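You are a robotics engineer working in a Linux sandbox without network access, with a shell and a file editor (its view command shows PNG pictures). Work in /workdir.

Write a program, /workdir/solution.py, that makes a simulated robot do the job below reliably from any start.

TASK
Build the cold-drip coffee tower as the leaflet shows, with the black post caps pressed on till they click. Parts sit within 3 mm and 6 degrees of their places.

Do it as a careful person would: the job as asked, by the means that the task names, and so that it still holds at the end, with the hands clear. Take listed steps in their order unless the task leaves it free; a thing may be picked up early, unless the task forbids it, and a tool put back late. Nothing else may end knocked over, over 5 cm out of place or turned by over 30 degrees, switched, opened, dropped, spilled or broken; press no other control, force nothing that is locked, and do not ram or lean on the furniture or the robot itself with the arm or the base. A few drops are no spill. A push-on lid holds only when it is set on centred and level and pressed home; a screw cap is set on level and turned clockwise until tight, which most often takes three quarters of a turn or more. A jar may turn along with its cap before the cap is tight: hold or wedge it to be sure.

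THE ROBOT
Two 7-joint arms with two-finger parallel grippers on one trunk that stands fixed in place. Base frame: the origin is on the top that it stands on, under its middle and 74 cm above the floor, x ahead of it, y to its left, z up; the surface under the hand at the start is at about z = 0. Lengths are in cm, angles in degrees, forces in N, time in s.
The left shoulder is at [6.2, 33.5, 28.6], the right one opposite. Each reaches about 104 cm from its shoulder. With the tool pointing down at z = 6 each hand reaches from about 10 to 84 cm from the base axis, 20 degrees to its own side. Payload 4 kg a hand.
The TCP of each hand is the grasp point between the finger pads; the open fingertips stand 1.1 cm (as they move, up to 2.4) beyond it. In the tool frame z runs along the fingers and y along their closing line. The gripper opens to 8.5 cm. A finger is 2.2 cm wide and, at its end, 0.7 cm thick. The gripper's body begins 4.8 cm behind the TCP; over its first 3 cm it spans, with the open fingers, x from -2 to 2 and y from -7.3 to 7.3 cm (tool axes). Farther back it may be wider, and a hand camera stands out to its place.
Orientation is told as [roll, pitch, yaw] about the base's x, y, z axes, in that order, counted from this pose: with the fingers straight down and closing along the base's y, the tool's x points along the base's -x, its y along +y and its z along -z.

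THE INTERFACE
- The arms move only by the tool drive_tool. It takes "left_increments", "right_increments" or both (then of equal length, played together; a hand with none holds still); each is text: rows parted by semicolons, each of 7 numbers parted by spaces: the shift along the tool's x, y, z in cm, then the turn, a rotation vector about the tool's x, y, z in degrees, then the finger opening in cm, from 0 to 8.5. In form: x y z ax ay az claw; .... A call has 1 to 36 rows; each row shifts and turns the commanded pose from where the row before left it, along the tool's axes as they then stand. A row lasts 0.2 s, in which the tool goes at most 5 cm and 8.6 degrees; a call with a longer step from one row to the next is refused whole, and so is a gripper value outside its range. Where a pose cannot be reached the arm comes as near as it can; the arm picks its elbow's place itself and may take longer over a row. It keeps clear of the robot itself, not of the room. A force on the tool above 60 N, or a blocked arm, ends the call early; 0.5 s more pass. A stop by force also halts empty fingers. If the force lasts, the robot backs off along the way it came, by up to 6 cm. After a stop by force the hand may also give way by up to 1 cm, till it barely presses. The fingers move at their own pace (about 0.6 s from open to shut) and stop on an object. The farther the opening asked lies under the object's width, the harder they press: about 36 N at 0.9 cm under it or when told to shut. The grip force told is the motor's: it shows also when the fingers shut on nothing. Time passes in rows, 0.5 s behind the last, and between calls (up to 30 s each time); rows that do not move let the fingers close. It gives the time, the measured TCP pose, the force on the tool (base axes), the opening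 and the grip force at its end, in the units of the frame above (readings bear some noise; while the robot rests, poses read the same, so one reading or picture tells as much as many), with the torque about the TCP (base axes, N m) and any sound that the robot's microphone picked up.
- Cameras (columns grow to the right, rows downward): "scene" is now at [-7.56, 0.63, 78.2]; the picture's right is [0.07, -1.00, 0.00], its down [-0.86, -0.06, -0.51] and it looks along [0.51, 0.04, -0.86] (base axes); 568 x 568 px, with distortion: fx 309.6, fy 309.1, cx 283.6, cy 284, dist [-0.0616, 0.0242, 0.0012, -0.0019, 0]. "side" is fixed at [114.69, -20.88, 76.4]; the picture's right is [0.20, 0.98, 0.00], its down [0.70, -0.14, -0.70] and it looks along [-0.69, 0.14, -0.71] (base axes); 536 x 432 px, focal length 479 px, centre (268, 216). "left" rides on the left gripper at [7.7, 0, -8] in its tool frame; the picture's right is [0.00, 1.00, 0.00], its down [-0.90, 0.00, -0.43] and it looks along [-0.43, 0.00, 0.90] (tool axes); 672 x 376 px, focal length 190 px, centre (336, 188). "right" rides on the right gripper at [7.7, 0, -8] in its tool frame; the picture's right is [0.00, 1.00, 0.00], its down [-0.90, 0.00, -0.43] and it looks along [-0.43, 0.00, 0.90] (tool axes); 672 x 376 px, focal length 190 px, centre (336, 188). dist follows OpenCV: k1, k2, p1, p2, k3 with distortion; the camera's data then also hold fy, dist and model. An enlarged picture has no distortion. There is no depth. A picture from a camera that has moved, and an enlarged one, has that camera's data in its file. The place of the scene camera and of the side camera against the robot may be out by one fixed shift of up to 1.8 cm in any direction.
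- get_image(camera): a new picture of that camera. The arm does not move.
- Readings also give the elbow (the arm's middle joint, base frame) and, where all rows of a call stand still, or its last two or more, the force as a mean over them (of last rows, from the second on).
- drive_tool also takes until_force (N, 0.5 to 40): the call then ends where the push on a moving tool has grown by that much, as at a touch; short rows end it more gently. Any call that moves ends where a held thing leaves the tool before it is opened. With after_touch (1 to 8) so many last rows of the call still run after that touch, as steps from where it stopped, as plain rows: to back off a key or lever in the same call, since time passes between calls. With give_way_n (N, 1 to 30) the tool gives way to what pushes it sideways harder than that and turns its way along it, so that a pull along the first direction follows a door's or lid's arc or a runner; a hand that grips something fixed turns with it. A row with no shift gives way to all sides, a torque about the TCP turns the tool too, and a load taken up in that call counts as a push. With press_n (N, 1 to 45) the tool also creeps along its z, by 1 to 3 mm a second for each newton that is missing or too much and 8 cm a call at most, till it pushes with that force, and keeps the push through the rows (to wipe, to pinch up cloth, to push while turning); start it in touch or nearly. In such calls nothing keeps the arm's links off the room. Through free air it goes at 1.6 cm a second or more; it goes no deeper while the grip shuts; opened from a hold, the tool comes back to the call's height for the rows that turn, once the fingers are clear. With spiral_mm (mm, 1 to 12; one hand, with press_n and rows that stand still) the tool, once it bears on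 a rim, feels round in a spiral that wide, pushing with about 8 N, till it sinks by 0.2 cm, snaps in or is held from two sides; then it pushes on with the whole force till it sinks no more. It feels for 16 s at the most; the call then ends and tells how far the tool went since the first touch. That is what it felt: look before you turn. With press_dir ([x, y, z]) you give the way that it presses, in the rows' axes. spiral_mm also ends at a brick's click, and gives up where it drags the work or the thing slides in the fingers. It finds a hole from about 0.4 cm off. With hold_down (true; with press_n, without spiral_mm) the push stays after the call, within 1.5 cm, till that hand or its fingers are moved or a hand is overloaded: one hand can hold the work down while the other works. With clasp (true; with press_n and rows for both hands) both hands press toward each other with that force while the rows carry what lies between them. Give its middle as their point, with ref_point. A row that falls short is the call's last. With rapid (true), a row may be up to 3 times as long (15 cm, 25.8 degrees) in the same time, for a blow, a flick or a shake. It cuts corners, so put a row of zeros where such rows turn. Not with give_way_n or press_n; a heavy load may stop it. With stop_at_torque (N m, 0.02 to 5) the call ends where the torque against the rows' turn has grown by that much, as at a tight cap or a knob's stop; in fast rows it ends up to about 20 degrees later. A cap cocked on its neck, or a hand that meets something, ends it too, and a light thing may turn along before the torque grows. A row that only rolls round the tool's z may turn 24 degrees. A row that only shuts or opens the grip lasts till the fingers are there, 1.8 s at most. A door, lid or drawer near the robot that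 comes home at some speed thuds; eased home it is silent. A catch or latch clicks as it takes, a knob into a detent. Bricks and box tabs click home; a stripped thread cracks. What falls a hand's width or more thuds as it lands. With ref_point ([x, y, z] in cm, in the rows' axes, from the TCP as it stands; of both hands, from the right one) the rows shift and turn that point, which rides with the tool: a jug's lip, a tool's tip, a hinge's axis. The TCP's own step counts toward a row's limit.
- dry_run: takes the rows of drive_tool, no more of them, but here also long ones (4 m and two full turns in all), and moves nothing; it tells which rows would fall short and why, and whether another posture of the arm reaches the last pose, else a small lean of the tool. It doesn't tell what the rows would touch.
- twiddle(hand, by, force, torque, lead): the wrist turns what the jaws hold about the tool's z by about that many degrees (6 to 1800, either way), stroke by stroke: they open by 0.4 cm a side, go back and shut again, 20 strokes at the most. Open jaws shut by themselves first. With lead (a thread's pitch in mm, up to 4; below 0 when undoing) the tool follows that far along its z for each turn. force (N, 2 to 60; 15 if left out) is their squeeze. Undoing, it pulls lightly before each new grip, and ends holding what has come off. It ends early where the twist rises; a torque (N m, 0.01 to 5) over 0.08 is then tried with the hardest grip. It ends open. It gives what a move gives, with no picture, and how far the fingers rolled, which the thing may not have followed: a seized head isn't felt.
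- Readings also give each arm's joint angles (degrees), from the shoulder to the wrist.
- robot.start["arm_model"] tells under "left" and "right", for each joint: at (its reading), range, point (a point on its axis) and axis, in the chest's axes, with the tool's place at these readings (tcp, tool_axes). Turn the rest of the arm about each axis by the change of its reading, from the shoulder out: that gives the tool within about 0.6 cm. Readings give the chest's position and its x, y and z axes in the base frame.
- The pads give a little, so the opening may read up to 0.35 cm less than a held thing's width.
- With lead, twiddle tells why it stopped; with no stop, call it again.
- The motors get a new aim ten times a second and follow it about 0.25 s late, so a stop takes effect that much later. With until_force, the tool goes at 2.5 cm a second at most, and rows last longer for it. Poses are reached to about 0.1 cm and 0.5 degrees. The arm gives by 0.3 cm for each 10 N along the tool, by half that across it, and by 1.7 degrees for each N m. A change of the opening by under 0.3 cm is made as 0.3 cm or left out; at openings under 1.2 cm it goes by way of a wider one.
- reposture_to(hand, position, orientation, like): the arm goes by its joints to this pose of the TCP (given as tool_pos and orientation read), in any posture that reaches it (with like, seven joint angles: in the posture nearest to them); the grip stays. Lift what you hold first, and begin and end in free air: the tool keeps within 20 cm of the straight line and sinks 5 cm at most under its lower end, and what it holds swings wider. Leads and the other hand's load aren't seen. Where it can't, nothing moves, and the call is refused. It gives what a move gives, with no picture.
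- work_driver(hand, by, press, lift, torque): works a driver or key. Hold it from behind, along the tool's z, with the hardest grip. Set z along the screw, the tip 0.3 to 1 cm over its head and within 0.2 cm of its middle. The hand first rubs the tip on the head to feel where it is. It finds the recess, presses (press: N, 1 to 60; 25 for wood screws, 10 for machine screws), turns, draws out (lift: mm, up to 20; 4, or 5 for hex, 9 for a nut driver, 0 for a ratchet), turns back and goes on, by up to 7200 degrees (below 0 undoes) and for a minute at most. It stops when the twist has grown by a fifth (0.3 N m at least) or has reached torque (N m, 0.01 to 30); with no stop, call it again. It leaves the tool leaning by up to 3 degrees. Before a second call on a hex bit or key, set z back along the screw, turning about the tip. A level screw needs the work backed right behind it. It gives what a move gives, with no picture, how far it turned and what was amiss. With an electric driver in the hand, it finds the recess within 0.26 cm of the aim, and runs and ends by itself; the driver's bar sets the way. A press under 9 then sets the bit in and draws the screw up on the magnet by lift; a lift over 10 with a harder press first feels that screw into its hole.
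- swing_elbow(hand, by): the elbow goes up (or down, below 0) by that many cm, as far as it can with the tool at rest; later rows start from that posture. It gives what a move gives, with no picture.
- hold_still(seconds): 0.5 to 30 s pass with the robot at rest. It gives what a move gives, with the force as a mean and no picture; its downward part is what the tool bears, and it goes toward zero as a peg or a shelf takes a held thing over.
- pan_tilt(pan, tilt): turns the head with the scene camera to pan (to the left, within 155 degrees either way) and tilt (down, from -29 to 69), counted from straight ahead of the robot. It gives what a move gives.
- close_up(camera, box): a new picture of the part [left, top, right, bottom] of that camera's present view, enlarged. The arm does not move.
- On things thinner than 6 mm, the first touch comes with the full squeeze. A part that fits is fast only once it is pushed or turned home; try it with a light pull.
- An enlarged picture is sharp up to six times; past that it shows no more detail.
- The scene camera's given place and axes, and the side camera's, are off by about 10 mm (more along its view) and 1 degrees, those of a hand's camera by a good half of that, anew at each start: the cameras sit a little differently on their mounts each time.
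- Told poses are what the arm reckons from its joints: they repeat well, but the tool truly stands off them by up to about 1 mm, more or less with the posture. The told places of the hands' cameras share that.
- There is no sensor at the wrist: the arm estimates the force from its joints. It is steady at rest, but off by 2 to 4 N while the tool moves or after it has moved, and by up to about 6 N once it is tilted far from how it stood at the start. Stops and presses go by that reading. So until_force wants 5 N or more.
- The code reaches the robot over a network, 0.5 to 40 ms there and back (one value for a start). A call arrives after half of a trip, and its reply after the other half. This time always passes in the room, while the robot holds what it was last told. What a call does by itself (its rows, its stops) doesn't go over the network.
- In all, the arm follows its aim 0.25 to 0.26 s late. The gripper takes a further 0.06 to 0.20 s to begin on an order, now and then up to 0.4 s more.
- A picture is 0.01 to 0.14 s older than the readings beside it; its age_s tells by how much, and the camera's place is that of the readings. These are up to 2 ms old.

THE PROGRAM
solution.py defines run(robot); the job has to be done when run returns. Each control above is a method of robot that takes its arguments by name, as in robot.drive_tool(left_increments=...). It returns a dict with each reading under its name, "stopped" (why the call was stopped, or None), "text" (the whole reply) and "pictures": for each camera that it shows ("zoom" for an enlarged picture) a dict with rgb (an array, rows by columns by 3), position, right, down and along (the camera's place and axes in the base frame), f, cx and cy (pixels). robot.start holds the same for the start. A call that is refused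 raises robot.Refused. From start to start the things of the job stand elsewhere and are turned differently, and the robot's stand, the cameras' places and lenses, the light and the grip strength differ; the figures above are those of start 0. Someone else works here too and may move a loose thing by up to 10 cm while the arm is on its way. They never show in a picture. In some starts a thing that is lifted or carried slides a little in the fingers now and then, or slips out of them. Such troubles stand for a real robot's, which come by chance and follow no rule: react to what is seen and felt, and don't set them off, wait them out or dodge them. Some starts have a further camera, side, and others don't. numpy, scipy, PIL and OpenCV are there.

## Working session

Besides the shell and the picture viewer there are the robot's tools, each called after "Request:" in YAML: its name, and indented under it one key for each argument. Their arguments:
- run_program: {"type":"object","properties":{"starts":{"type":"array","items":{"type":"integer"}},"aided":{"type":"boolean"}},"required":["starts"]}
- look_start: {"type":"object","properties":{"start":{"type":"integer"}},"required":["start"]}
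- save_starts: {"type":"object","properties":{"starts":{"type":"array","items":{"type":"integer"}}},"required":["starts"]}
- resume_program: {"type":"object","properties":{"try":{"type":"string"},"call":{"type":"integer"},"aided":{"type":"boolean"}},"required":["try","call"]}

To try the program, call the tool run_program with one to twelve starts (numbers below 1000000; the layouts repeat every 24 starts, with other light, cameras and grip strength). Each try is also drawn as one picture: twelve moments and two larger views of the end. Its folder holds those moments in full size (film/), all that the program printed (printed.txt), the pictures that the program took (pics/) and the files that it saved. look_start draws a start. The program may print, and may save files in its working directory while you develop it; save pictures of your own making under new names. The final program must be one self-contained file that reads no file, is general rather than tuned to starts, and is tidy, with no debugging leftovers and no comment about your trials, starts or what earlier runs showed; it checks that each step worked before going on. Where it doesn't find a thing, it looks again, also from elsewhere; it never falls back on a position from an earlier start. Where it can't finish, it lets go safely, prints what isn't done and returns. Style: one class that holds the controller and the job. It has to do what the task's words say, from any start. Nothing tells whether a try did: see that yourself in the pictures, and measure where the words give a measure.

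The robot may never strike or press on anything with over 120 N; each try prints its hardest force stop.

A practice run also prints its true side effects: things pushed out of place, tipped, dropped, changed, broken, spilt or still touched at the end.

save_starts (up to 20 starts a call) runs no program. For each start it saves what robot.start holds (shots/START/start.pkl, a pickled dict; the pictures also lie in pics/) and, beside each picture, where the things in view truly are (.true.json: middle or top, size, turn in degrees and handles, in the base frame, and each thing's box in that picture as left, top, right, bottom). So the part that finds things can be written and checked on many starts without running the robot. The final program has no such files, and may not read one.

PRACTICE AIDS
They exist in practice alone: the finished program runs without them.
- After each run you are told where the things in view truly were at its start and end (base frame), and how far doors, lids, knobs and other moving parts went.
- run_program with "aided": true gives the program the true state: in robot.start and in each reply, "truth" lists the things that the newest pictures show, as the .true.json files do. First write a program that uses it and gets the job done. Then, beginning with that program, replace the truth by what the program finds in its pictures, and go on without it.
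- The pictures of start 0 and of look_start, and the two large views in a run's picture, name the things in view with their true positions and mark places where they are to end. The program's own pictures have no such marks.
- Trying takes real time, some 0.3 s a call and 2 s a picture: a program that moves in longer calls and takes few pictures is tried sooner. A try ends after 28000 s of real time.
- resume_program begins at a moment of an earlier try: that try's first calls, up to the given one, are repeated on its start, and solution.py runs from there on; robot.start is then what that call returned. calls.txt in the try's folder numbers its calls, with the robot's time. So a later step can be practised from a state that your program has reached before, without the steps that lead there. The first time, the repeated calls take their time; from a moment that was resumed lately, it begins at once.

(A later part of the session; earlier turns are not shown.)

View /workdir/pics/m1.png

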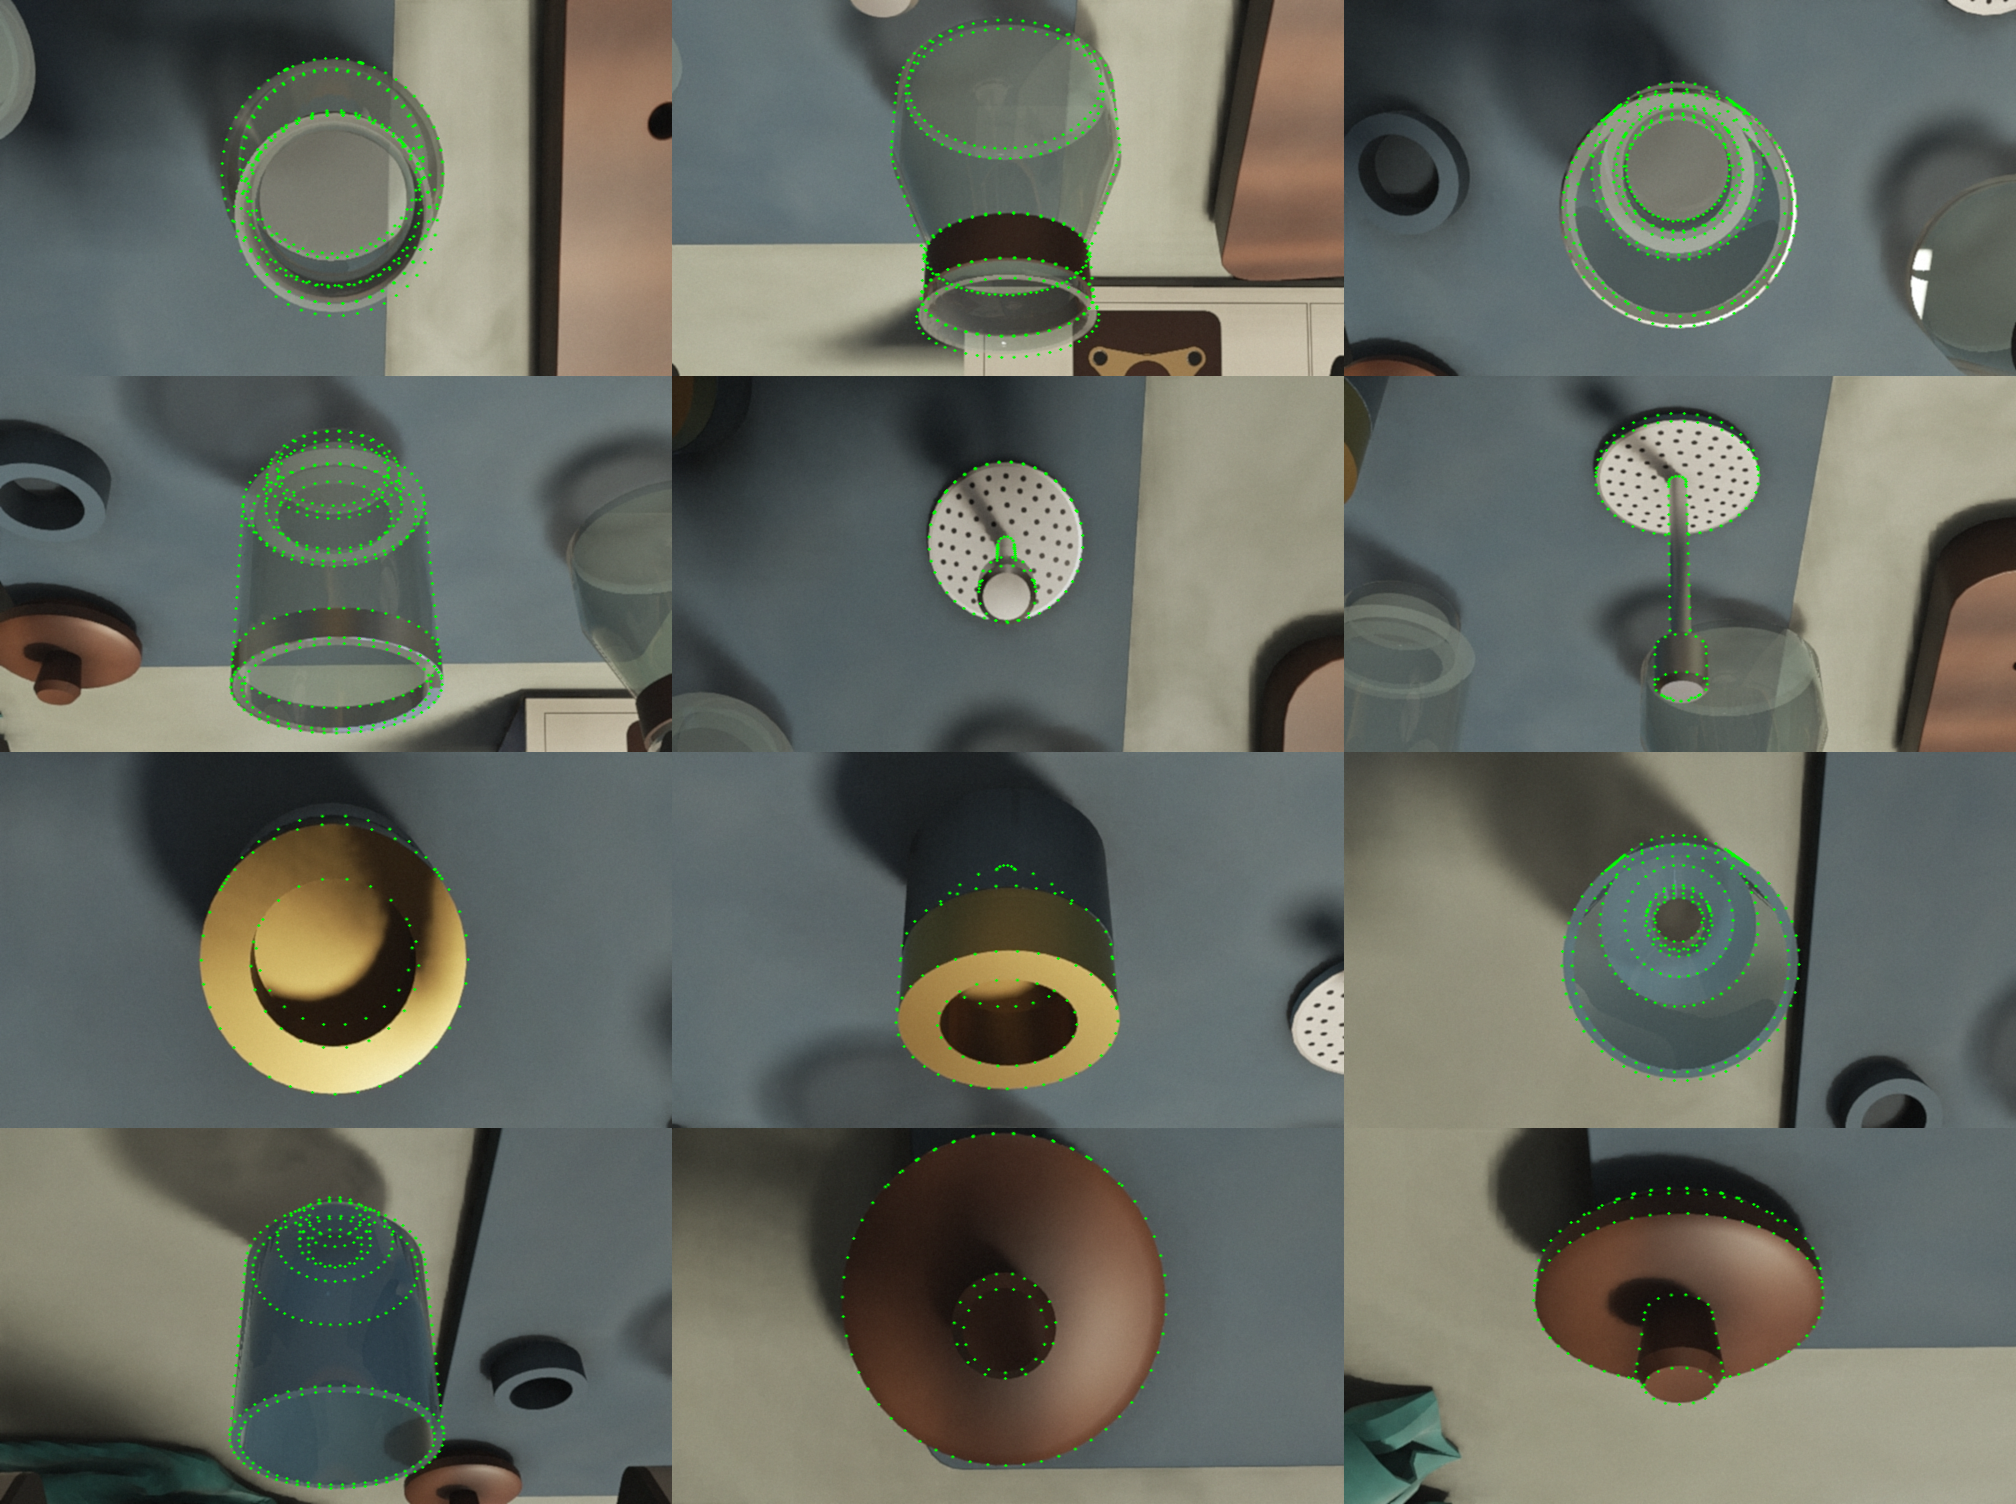

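```bash
cd /workdir; ls; ls src dev runs; cat src/a_head.py src/b_geom.py src/c_shapes.py
```

```text
all_truth.txt
dev
mont.py
pics
runs
shots
solution.py
src
start0
dev:
__pycache__
base.py
build.py
cal17_left.npy
cal17_right.npy
m_base.py
m_prof.py
meas.py
rect.py
sheet.py
t1.py
tower.py
vt.py

runs:
003_start0
004_start7
005_start7
006_start7
007_start17
008_start0
008_start17
008_start22
008_start4
009_start17

src:
a_head.py
b_geom.py
c_shapes.py
d_vision.py
"""Build the cold-drip coffee tower that the leaflet shows.

Every part is found by matching its edges in the hand cameras' pictures, which
are first calibrated on the tower's base. A part is measured again in the
fingers, lowered onto its seat by touch, and checked there before the next one.
Lengths are in cm, angles in degrees, forces in N; a pose is a 4 x 4 matrix.
"""
from types import SimpleNamespace as Record

import cv2
import numpy as np
from scipy.spatial.transform import Rotation


# ------------------------------------------------------------------ geometry

X, Y, Z = np.eye(3)
FINGERS_DOWN = np.diag([-1.0, 1.0, -1.0])


def unit(v):
    v = np.asarray(v, float)
    return v / np.maximum(np.linalg.norm(v, axis=-1, keepdims=True), 1e-9)


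def turn(vector):
    """Rotation matrix of a rotation vector in degrees."""
    return cv2.Rodrigues(np.radians(np.asarray(vector, float)))[0]


def turn_of(rotation):
    """Rotation vector in degrees of a rotation matrix."""
    return Rotation.from_matrix(rotation).as_rotvec(degrees=True)


def angle_between(a, b):
    return np.degrees(np.arccos(np.clip(unit(a) @ unit(b), -1, 1)))


def turn_onto(a, b):
    """The shortest rotation that takes direction a to direction b."""
    axis = np.cross(a, b)
    return turn(unit(axis if np.any(axis) else np.cross(a, X + 2 * Y)) * angle_between(a, b))


def bearing(v):
    return np.degrees(np.arctan2(v[1], v[0]))


def heading(degrees):
    return turn(Z * degrees) @ X


def wrap(degrees):
    return (degrees + 180) % 360 - 180


def frame(position=(0, 0, 0), rotation=np.eye(3)):
    pose = np.eye(4)
    pose[:3, :3], pose[:3, 3] = rotation, position
    return pose


def shifted(pose, shift):
    return frame(pose[:3, 3] + shift, pose[:3, :3])


def place(pose, points):
    return np.asarray(points, float) @ pose[:3, :3].T + pose[:3, 3]


def inverse(pose):
    return frame(-pose[:3, :3].T @ pose[:3, 3], pose[:3, :3].T)


def grid(*axes):
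    return np.stack(np.meshgrid(*axes, indexing="ij"), -1).reshape(-1, len(axes))


def span(half, step):
    return np.arange(-np.floor(half / step), np.floor(half / step) + 1) * step


def arc(radius, height, centre=(0, 0), start=0, sweep=360, gap=0.35):
    """Points on a level circle, each with its tangent."""
    count = max(int(np.radians(sweep) * radius / gap), int(sweep / 24), 2)
    a = np.radians(start + sweep * (np.arange(count) + 0.5) / count)
    cos, sin = np.cos(a), np.sin(a)
    return np.c_[centre[0] + radius * cos, centre[1] + radius * sin, height + 0 * a, -sin, cos, 0 * a]


def line(start, end, gap=0.35):
    """Points on a straight edge, each with its tangent."""
    start, way = np.asarray(start, float), np.subtract(end, start)
    count = max(1, round(np.linalg.norm(way) / gap))
    points = start + ((np.arange(count) + 0.5) / count)[:, None] * way
    return np.c_[points, np.tile(unit(way), (count, 1))]


def repeated(edges, times):
    """Edges repeated evenly round the z axis."""
    edges = np.vstack(edges)
    return np.vstack([(edges.reshape(-1, 3) @ turn(Z * 360 * k / times).T).reshape(-1, 6)
                      for k in range(times)])


# ------------------------------------------------------------ the kit's parts

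SECTION_CELL = 0.02


def turned(outer, inner=(), bands=(), glass=False, **facts):
    """A part of revolution from its (radius, height) outline, foot first.

    inner goes on from the top down into a hollow, and bands are the circles
    where only the colour changes.
    """
    outline = np.array([(0, outer[0][1]), *outer, *inner], float)
    outline = np.vstack([outline, (0, outline[-1, 1])])
    ways = unit(np.diff(outline, axis=0))
    normals = np.c_[ways[:, 1], -ways[:, 0]]
    rings, faces, creased = [], [], []
    corners = [(*outline[k + 1], normals[k], normals[k + 1]) for k in range(len(ways) - 1)]
    for radius, height, below, above in corners + [(*band, (1, 0), (1, 0)) for band in bands]:
        ring = arc(radius, height)
        outward = unit(ring[:, :3] * (1, 1, 0))
        rings.append(ring)
        faces.append(np.stack([n[0] * outward + n[1] * Z for n in (below, above)], 1))
        creased += [(radius, height) in bands or angle_between(below, above) > 42] * len(ring)
    flanks = [(*point[:2], *normals[k]) for k in range(1, len(outer))
              if outline[k + 1, 1] - outline[k, 1] > 0.15
              for point in line((*outline[k], 0), (*outline[k + 1], 0))]
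    section = np.zeros((800, 200), np.uint8)
    cv2.fillPoly(section, [np.round(outline / SECTION_CELL).astype(np.int32)], 1)
    radius, height = outline.max(0)
    hull = np.vstack([arc(r, h, gap=0.8)[:, :3] for r, h in outer])
    return Record(edges=np.vstack(rings), faces=np.vstack(faces), creased=np.array(creased),
                  flanks=np.array(flanks), outer=np.array(outer, float), hull=hull,
                  section=None if glass else cv2.erode(section, np.ones((3, 3), np.uint8)),
                  radius=radius, height=height, middle=Z * height / 2, folds=0, **facts)


def board(edges, folds, **facts):
    """A flat part from the edges of its upper face; folds is its symmetry."""
    top = edges[:, :3]
    return Record(edges=edges, flanks=None, section=None, hull=np.vstack([top, top * (1, 1, 0)]),
                  radius=np.hypot(*top[:, :2].T).max(), height=top[:, 2].max(),
                  middle=Z * top[:, 2].max() / 2, folds=folds, **facts)


def rounded_plate(half_x, half_y, corner, height, gap):
    x, y = half_x - corner, half_y - corner
    return repeated([line((half_x, -y, height), (half_x, y, height), gap),
                     line((x, half_y, height), (-x, half_y, height), gap),
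                     arc(corner, height, (x, y), 0, 90, gap),
                     arc(corner, height, (-x, y), 90, 90, gap)], 2)


POST_CIRCLE = 6.6
SHELF_NOTCH = 3.55
POST_PLACES = [POST_CIRCLE * heading(a) for a in (0, 120, 240)]


def shelf(bore, **facts):
    lobe = [arc(1.35, 1, (POST_CIRCLE, 0), -90, 180), arc(0.57, 1, (POST_CIRCLE, 0))]
    lobe += [line(SHELF_NOTCH * heading(60 * side) + Z, (POST_CIRCLE, 1.35 * side, 1))
             for side in (1, -1)]
    return board(np.vstack([repeated(lobe, 3), arc(bore, 1)]), 3, bore=bore, **facts)


BASE = board(np.vstack([rounded_plate(9, 9, 2, 2.2, 0.7), arc(3.9, 2.6), arc(3.58, 2.6),
                        *[arc(0.56, 2.2, p, gap=0.12) for p in POST_PLACES]]), 1, name="base")
CARAFE = turned([(3.0, 0), (3.35, 0.4), (3.35, 2.6), (2.2, 6.0), (2.25, 6.0), (2.25, 7.3), (2.35, 7.9)],
                [(2.1, 7.9)], bands=[(2.25, 7.3), (3.05, 0.4)], glass=True, name="carafe")
WALNUT_POST = turned([(0.35, 0), (0.5, 0.2), (0.5, 1.3), (1, 1.3), (1, 2.55), (0.87, 2.85), (1, 3.15),
                      (1, 9.3), (0.87, 9.6), (1, 9.9), (1, 11), (0.5, 11), (0.5, 12.7), (0.35, 12.9)],
                     name="walnut post")
WALNUT_SHELF = shelf(2.15, name="walnut shelf")
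CUP = turned([(1.75, 0), (2.05, 0.3), (2.05, 1.55), (2.73, 1.55), (2.73, 7.6)],
             [(2.45, 7.6), (2.45, 1.95), (1.72, 1.95), (1.72, 0.33)],
             bands=[(2.75, 6.8)], glass=True, name="brewing cup")
FILTER = turned([(2.1, 0), (2.3, 0.15), (2.3, 0.45), (0.25, 0.45), (0.25, 6.05), (0.62, 6.05),
                 (0.62, 7.1), (0.45, 7.25)], name="steel filter")
BRASS_POST = turned([(1, 0), (1, 10.1), (0.5, 10.1), (0.5, 11.7), (0.35, 11.9)], name="brass post")
MAPLE_SHELF = shelf(1.42, name="maple shelf")
CAP = turned([(0.9, 0), (0.9, 1.3), (0.82, 1.7), (0.6, 1.95), (0.2, 2.1)], name="post cap")
DRIPPER = turned([(0.2, 0), (0.38, 0.8), (1.15, 1.1), (1.35, 1.4), (1.35, 2.4), (2, 2.4), (2, 3.95)],
                 [(1.26, 3.95), (1.26, 2.5)], name="brass dripper")
FUNNEL = turned([(0.95, 0), (1.2, 0.2), (1.2, 1.2), (1.95, 1.2), (2.93, 2.4), (2.93, 8.7)],
                [(2.68, 8.7), (2.68, 2.6), (0.9, 1.4), (0.9, 0)], glass=True, name="water funnel")
LID = turned([(2.35, 0), (2.56, 0.2), (2.56, 0.7), (3, 0.7), (3, 1.2), (2.7, 1.4), (0.7, 1.4),
              (0.87, 2.85), (0.7, 3.15)], name="funnel lid")
```

```bash
cd /workdir; cat src/d_vision.py; cat dev/base.py; cat dev/vt.py; cat dev/build.py; cat dev/t1.py
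```

```text
# -------------------------------------------------------------- edge matching

DIRECTIONS = 8
RAY_STEPS = np.r_[0.08, 0.14, 0.22, np.arange(0.35, 3, 0.2), np.arange(3, 12, 0.4)]


def tip_reach(opening):
    """How far the fingertips stand beyond the TCP at this opening."""
    return np.sqrt(5.7 ** 2 - (opening / 2 - 0.5) ** 2) - 3.25


def behind_gripper(view, points):
    """Which points the hand's own gripper hides from its camera."""
    half, tip = view.opening / 2, tip_reach(view.opening)
    to_tool = inverse(view.tool)
    eye = place(to_tool, view.eye)
    way = place(to_tool, points) - eye
    way[:, 1], eye[1] = np.abs(way[:, 1] + eye[1]), 0
    boxes = np.array([[(-1.2, half - 0.02, -2), (1.2, half + 1.5, tip + 0.05)],
                      [(-2.1, half, -6), (2.1, half + 3.3, tip - 4.2)],
                      [(-2.4, -1, -9), (2.4, 7.5, -4.4)]])
    hits = (boxes[:, :, None] - eye) / np.where(np.abs(way) < 1e-6, 1e-6, way)
    enter, leave = hits.min(1).max(2), hits.max(1).min(2)
    return ((enter < leave) & (enter < 1) & (leave > 0)).any(0)


def visible_edges(shape, pose, view):
    """Points and tangents, in the base frame, of the edges a view should show."""
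    edges = shape.edges
    if shape.flanks is not None:
        eye = place(inverse(pose), view.eye)
        facing = np.einsum("nkd,nd->nk", shape.faces, eye - edges[:, :3]) > 0
        edges = [edges[shape.creased | (facing[:, 0] != facing[:, 1])]]
        radius, height, out, up = shape.flanks.T
        cos = (radius - up / out * (eye[2] - height)) / max(np.hypot(*eye[:2]), 1e-3)
        for side in (1, -1):
            a = np.arctan2(eye[1], eye[0]) + side * np.arccos(np.clip(cos, -1, 1))
            edges.append(np.c_[radius * np.cos(a), radius * np.sin(a), height,
                               -up * np.cos(a), -up * np.sin(a), out][np.abs(cos) < 0.97])
        edges = np.vstack(edges)
        if shape.section is not None:
            rays = edges[:, None, :3] + unit(eye - edges[:, :3])[:, None] * RAY_STEPS[:, None]
            rows = np.round(rays[..., 2] / SECTION_CELL).astype(int).clip(-1, 799)
            columns = np.round(np.hypot(rays[..., 0], rays[..., 1]) / SECTION_CELL).astype(int)
            edges = edges[~shape.section[rows, columns.clip(1, 199)].any(1)]
    points, tangents = place(pose, edges[:, :3]), edges[:, 3:] @ pose[:3, :3].T
    shown = ~behind_gripper(view, points) & ((points - view.eye) @ view.axes[2] > 2)
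    return points[shown], tangents[shown]


def project(view, points):
    local = (points - view.eye) @ view.axes.T
    return view.centre + view.f * local[..., :2] / local[..., 2:]


def inside(view, pixels, margin=2):
    return np.all((pixels > margin) & (pixels < np.array(view.image.shape[1::-1]) - 1 - margin), -1)


def sample(image, pixels):
    pixels = pixels.astype(np.float32)
    return cv2.remap(image, pixels[..., 0], pixels[..., 1], cv2.INTER_LINEAR,
                     borderMode=cv2.BORDER_REPLICATE)


def probe_edges(shape, pose, view, reach):
    """The picture's edges along short scans across each expected edge."""
    points, tangents = visible_edges(shape, pose, view)
    pixels = project(view, points)
    keep = inside(view, pixels)
    if keep.sum() < 8:
        return None
    points, pixels = points[keep], pixels[keep]
    along = unit(project(view, points + 0.01 * tangents[keep]) - pixels)
    across = along[:, ::-1] * (1, -1)
    depth = (points - view.eye) @ view.axes[2]
    scale = view.f / np.median(depth)
    steps = span(np.clip(reach * scale, 3, 70) + 2, 1.0)
    scans = pixels[:, None] + steps[:, None] * across[:, None]
    before, on, after = (sample(view.image, scans + k * along[:, None]) for k in (-2, 0, 2))
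    mean = (before + on + after) / 3
    slope = np.linalg.norm(mean[:, 2:] - mean[:, :-2], axis=2) / 2
    askew = np.linalg.norm(after - before, axis=2)[:, 2:-2] / 4
    left, mid, right = slope[:, :-2], slope[:, 1:-1], slope[:, 2:]
    contrast = np.maximum(mid - 1.5 * askew - view.grain, 0) * ((mid > left) & (mid >= right))
    offsets = steps[2:-2] + np.clip((left - right) / np.minimum(left - 2 * mid + right, -1e-6) / 2, -1, 1)
    lean = ((pixels - view.centre) * across).sum(1) / view.f
    gain = np.c_[across, -lean] @ view.axes * (view.f / depth)[:, None]
    return Record(points=points, gain=gain, offsets=offsets, scale=scale,
                  strength=contrast / (contrast + view.grain + 0.5))


def support(shape, pose, views):
    """The share of a part's expected edges that the pictures show at this pose."""
    shares, counts = [], []
    for view in views:
        probe = probe_edges(shape, pose, view, 0.15)
        if probe:
            near = np.exp(-0.5 * (probe.offsets / max(1.0, 0.05 * probe.scale)) ** 2)
            shares.append((probe.strength * near).max(1).sum())
            counts.append(len(probe.points))
    return sum(shares) / (sum(counts) + 10)


def fit(shape, pose, views, doubt, reach, axes=np.eye(3), calibrate=False):
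    """Refine a pose against the edges in the views.

    doubt holds the prior spread of the shifts and turns along the given axes,
    and reach is how far off an edge may lie at first. With calibrate, the
    mount of the views' camera is refined too, and the views are corrected.
    """
    doubt = np.r_[doubt[:3], np.radians(doubt[3:])]
    if calibrate:
        doubt = np.r_[doubt, [0.6] * 3, np.radians([1.0] * 3)]
    total = np.zeros(len(doubt))
    for reach in np.geomspace(reach, 0.1, 3 + int(np.log2(max(reach / 0.1, 1)) * 1.5)):
        pivot = place(pose, shape.middle)
        probes = []
        for view in views:
            probe = probe_edges(shape, pose, view, reach)
            if probe:
                columns = [probe.gain @ axes, np.cross(probe.points - pivot, probe.gain) @ axes]
                if calibrate:
                    columns += [-probe.gain @ view.tool[:3, :3],
                                -np.cross(probe.points - view.eye, probe.gain) @ view.tool[:3, :3]]
                probe.slopes = np.hstack(columns)
                probes.append(probe)
        step = np.zeros(len(doubt))
        for narrowing in (0.6, 0.5, 0.4, 0.3):
            matrix, pull = np.diag(doubt ** -2.0), -total / doubt ** 2
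            for probe in probes:
                width = max(1.0, narrowing * reach * probe.scale)
                miss = probe.offsets - (probe.slopes @ step)[:, None]
                votes = probe.strength * np.exp(-0.5 * (miss / width) ** 2)
                weight = 0.3 / width ** 2 / (votes.sum(1) + 0.2)
                matrix += probe.slopes.T @ (probe.slopes * (weight * votes.sum(1))[:, None])
                pull += probe.slopes.T @ (weight * (votes * probe.offsets).sum(1))
            step = np.linalg.solve(matrix, pull)
        total += step
        rotation = turn(np.degrees(axes @ step[3:6])) @ pose[:3, :3]
        pose = frame(pivot + axes @ step[:3] - rotation @ shape.middle, rotation)
        for view in views if calibrate else ():
            view.eye = view.eye + view.tool[:3, :3] @ step[6:9]
            view.axes = view.axes @ turn(np.degrees(view.tool[:3, :3] @ step[9:])).T
    return pose


def make_view(rgb, eye, axes, f, centre, tool, opening):
    image = cv2.GaussianBlur(rgb.astype(np.float32), (0, 0), 0.9)
    slope = np.linalg.norm(image[::3, 2:] - image[::3, :-2], axis=2) / 2
    return Record(image=image, eye=eye, axes=axes, f=f, centre=centre, tool=tool, opening=opening,
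                  grain=np.percentile(slope[slope > 0], 35), maps={})


import numpy as np, pickle, time
from scipy.spatial.transform import Rotation as Rot
R0 = np.diag([-1.0, 1.0, -1.0])
def rpy2R(o): return Rot.from_euler('xyz', o, degrees=True).as_matrix() @ R0
def R2rpy(R): return Rot.from_matrix(R @ R0).as_euler('xyz', degrees=True)
def down(yaw): return rpy2R([0,0,yaw])
def rv(v): return Rot.from_rotvec(np.radians(v)).as_matrix()
class Bot:
    def __init__(s, robot):
        s.r = robot; s.last = robot.start; s.open = {h: min(8.5, robot.start[h+'_width']) for h in ('left','right')}
        s.log = []
    def pose(s, h): return np.array(s.last[h+'_tool_pos']), rpy2R(s.last[h+'_orientation'])
    def drive(s, h, rows, **kw):
        txt = '; '.join(' '.join('%.4f' % v for v in r) for r in rows)
        s.last = s.r.drive_tool(**{h+'_increments': txt}, **kw)
        if s.last['stopped']: print('stopped:', s.last['stopped'])
        return s.last
    def rows(s, h, p1, R1, w=None, step=4.0, turn=8.0):
        p0, Ra = s.pose(h)
        if w is None: w = s.open[h]
        s.open[h] = w
        d = np.array(p1, float) - p0
        r = Rot.from_matrix(Ra.T @ R1).as_rotvec()
        n = int(max(1, np.ceil(np.linalg.norm(d)/step), np.ceil(np.degrees(np.linalg.norm(r))/turn)))
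        rows = []; R = Ra
        for i in range(n):
            rows.append([*(R.T @ d / n), *(np.degrees(r)/n), w]); R = R @ Rot.from_rotvec(r/n).as_matrix()
        return rows
    def move(s, h, p1, R1=None, w=None, step=4.0, turn=8.0, **kw):
        if R1 is None: R1 = s.pose(h)[1]
        rows = s.rows(h, p1, R1, w, step, turn)
        for i in range(0, len(rows), 36):
            r = s.drive(h, rows[i:i+36], **kw)
            if r['stopped']: break
        return r
    def grip(s, h, w):
        s.open[h] = w
        return s.drive(h, [[0]*6+[w]]*2)
    def shot(s, h, box=None, tag=''):
        r = s.r.get_image(camera=h) if box is None else s.r.close_up(camera=h, box=[float(b) for b in box])
        p = dict(r['pictures'][h if box is None else 'zoom']); p['tag'] = tag; p['cam'] = h; p['truth'] = r.get('truth')
        if h in ('left','right'): p['tool'] = s.pose(h); p['q'] = s.last[h+'_joint angles']; p['width'] = s.last[h+'_width']
        s.log.append(p); return p
    def save(s): pickle.dump(s.log, open('log.pkl','wb'))
    def show(s, h, tag=''):
        l = s.last
        print(tag, 't', l['t'], 'pos', l[h+'_tool_pos'], 'o', l[h+'_orientation'], 'F', l[h+'_contact_force'], 'M', l[h+'_moment'], 'w', l[h+'_width'], l[h+'_grasp_force'], 'q', l[h+'_joint angles'], 'el', l[h+'_elbow'])

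CAM_P = np.array([7.7,0,-8.0])
CAM_R = np.array([[0,1.0,0],[-0.9012,0,-0.4334],[-0.4334,0,0.9012]])  # rows right, down, along in tool axes
def unit(v): v=np.array(v,float); return v/np.linalg.norm(v)
def proj(p, P):
    d = np.atleast_2d(P) - p['position']
    z = d @ p['along']
    return np.stack([p['cx'] + p['f']*(d @ p['right'])/z, p['cy'] + p['f']*(d @ p['down'])/z], -1)
def truth(r, name): return [t for t in r['truth'] if t['name']==name]
def lean(yaw, tilt):
    "tool down, turned by yaw, then tipped about its own y so that the fingers point away from the camera side"
    return down(yaw) @ rv([0,-tilt,0])
def zoom_at(b, h, P, rad, tag=''):
    p, R = b.pose(h)
    c = CAM_R @ (R.T @ (np.array(P)-p) - CAM_P)
    u, v = 336+190.3*c[0]/c[2], 188+190.3*c[1]/c[2]
    hh = max(31.4, 190.3*rad/c[2]); hw = hh*672/376
    u = np.clip(u, hw, 672-hw); v = np.clip(v, hh, 376-hh)
    return b.shot(h, [u-hw, v-hh, u+hw, v+hh], tag)
def look_pose(P, yaw, tilt, dist, off=0.0):
    "tool pose from which P lies on the camera axis (off: degrees toward the picture's top)"
    R = lean(yaw, tilt)
    d = np.cos(np.radians(off))*CAM_R[2] - np.sin(np.radians(off))*CAM_R[1]
    return np.array(P) - R @ (CAM_P + dist*d), R

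class Kin:
    def __init__(s, start, h):
        m = start['arm_model'][h]; c = np.array(start['chest position'])
        s.at = np.array(m['at']); s.rng = np.array(m['range']); s.pt = np.array(m['point'])+c; s.ax = np.array([unit(a) for a in m['axis']])
        s.tcp = np.array(m['tcp'])+c; s.R = Rot.from_matrix(np.array(m['tool_axes']).T).as_matrix(); s.h=h
    def fk(s, q):
        R = np.eye(3); t = np.zeros(3); pts=[]; axs=[]
        for i in range(7):
            pts.append(R@s.pt[i]+t); axs.append(R@s.ax[i])
            Ri = rv(s.ax[i]*(q[i]-s.at[i]))
            t = R@(s.pt[i]-Ri@s.pt[i])+t; R = R@Ri
        return R@s.tcp+t, R@s.R, np.array(pts), np.array(axs)
    def ik(s, p, R, q0, fix=2):
        q = np.array(q0,float); free=[i for i in range(7) if i!=fix]
        for it in range(100):
            p0,Ra,pts,axs = s.fk(q)
            e = np.r_[(p-p0)/30, Rot.from_matrix(R@Ra.T).as_rotvec()]
            if np.linalg.norm(e)<1e-4: return q
            J = np.vstack([np.cross(axs,p0-pts).T/30, axs.T])[:,free]
            dq = np.linalg.solve(J.T@J+1e-4*np.eye(6), J.T@e); dq*=min(1,0.4/np.abs(dq).max())
            q[free]+=np.degrees(dq)
        return None
    def posture(s,p,R):
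        w = np.array(p)-R[:,2]*31; az=np.degrees(np.arctan2(w[1]-s.pt[0][1], w[0]-s.pt[0][0]))
        best=None
        for q5,q6 in ((0,60),(90,60),(-90,60),(170,60)):
            q=s.ik(np.array(p,float),R,[az*s.ax[0][2],30,0,90,q5,q6,0])
            if q is None: continue
            q=(q+180)%360-180
            m=np.min(np.minimum(q-s.rng[:,0],s.rng[:,1]-q))
            if best is None or m>best[0]+1: best=(m,q)
        return best
def repost(b,h,p,R):
    k=Kin(b.r.start,h); m,q=k.posture(p,R)
    b.last=b.r.reposture_to(hand=h,position=[float(x) for x in p],orientation=[float(x) for x in R2rpy(R)],like=[float(x) for x in q])
    b.show(h,'repost %.0f %s'%(m,np.round(q)))
import pickle, numpy as np, cv2, time
import build
from tower import *
import meas
from sheet import sheet
np.set_printoptions(precision=2,suppress=True,linewidth=170)
def V(p,d):
    C,R=meas.cam(p,d)
    v=make_view(p['rgb'],C,R,p['f'],np.array([p['cx'],p['cy']])-.5,frame(*p['tool']),p['width']); v.rgb=p['rgb']; return v
def draw(v,items,scale=1,crop=None):
    rgb=getattr(v,'rgb',None)
    if rgb is None: rgb=v.image.clip(0,255).astype('u1')
    im=cv2.resize(rgb,None,fx=scale,fy=scale,interpolation=cv2.INTER_CUBIC).copy()
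    cols=[(0,255,0),(255,0,255),(0,255,255),(255,255,0),(255,60,60),(255,255,255)]
    for k,(shape,pose) in enumerate(items):
        for u in (project(v,visible_edges(shape,pose,v)[0])+.5)*scale-.5:
            if np.all(np.abs(u)<5000): cv2.circle(im,(int(round(u[0]*16)),int(round(u[1]*16))),14,cols[k%6],-1,cv2.LINE_AA,4)
    if crop is not None:
        c=(project(v,np.array(crop[0],float))*scale).astype(int); r=int(crop[1]*scale*v.f/((np.array(crop[0])-v.eye)@v.axes[2]))
        im=cv2.getRectSubPix(im,(2*r,2*r),(float(c[0]),float(c[1]))); im=cv2.resize(im,(400,400),interpolation=cv2.INTER_AREA if r>200 else cv2.INTER_CUBIC)
    return im
def desc(shape,pose):
    return f"{shape.name:14s} mid {place(pose,shape.middle)} foot z {pose[2,3]:.2f} tilt {angle_between(pose[:3,2],Z):.1f} az {bearing(pose[:3,2]):.0f} yaw {bearing(pose[:3,0]):.1f}"
import glob
src=''.join(open(f).read() for f in sorted(glob.glob('/workdir/src/?_*.py')))
open('/workdir/dev/tower.py','w').write(src)
from vt import *
L=pickle.load(open('/workdir/runs/007_start17/log.pkl','rb'))
cal={h:np.load(f'cal17_{h}.npy') for h in ('left','right')}
vs=lambda *ii:[V(L[i],cal[L[i]['cam']]) for i in ii]
ims=[]
for shape,pose,views in [(CARAFE,frame([43.4,14,1.2]),vs(48,49)),(CUP,frame([47,25.5,1.2]),vs(50,51)),(FILTER,frame([53.8,16,1.2]),vs(52,53)),(DRIPPER,frame([58.5,25,1.5]),vs(54,55)),(FUNNEL,frame([54.5,42.8,0]),vs(56,57)),(LID,frame([37.5,36.3,1.2]),vs(58,59)),
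   (WALNUT_SHELF,frame([58.2,-40.9,2],turn(Z*60)),vs(40,41)),(MAPLE_SHELF,frame([54.7,-29.2,2]),vs(42,43)),(WALNUT_POST,frame([44.5,-40.5,1.3]),vs(44,45,46,41)),(BRASS_POST,frame([38,-37.8,.6]),vs(44,45,46)),(CAP,frame([45,-29,1.2]),vs(47,44))]:
    t=time.time(); p=fit(shape,pose,views,[.3,.3,.3,2,2,2],0.4)
    print(desc(shape,p),'sup %.2f'%support(shape,p,views),'%.2fs'%(time.time()-t),[round(v.grain,2) for v in views])
    ims+=[draw(v,[(shape,p)]) for v in views[:2]]
sheet(ims[:12],'/workdir/pics/m1.png',3); sheet(ims[12:],'/workdir/pics/m2.png',3)
```

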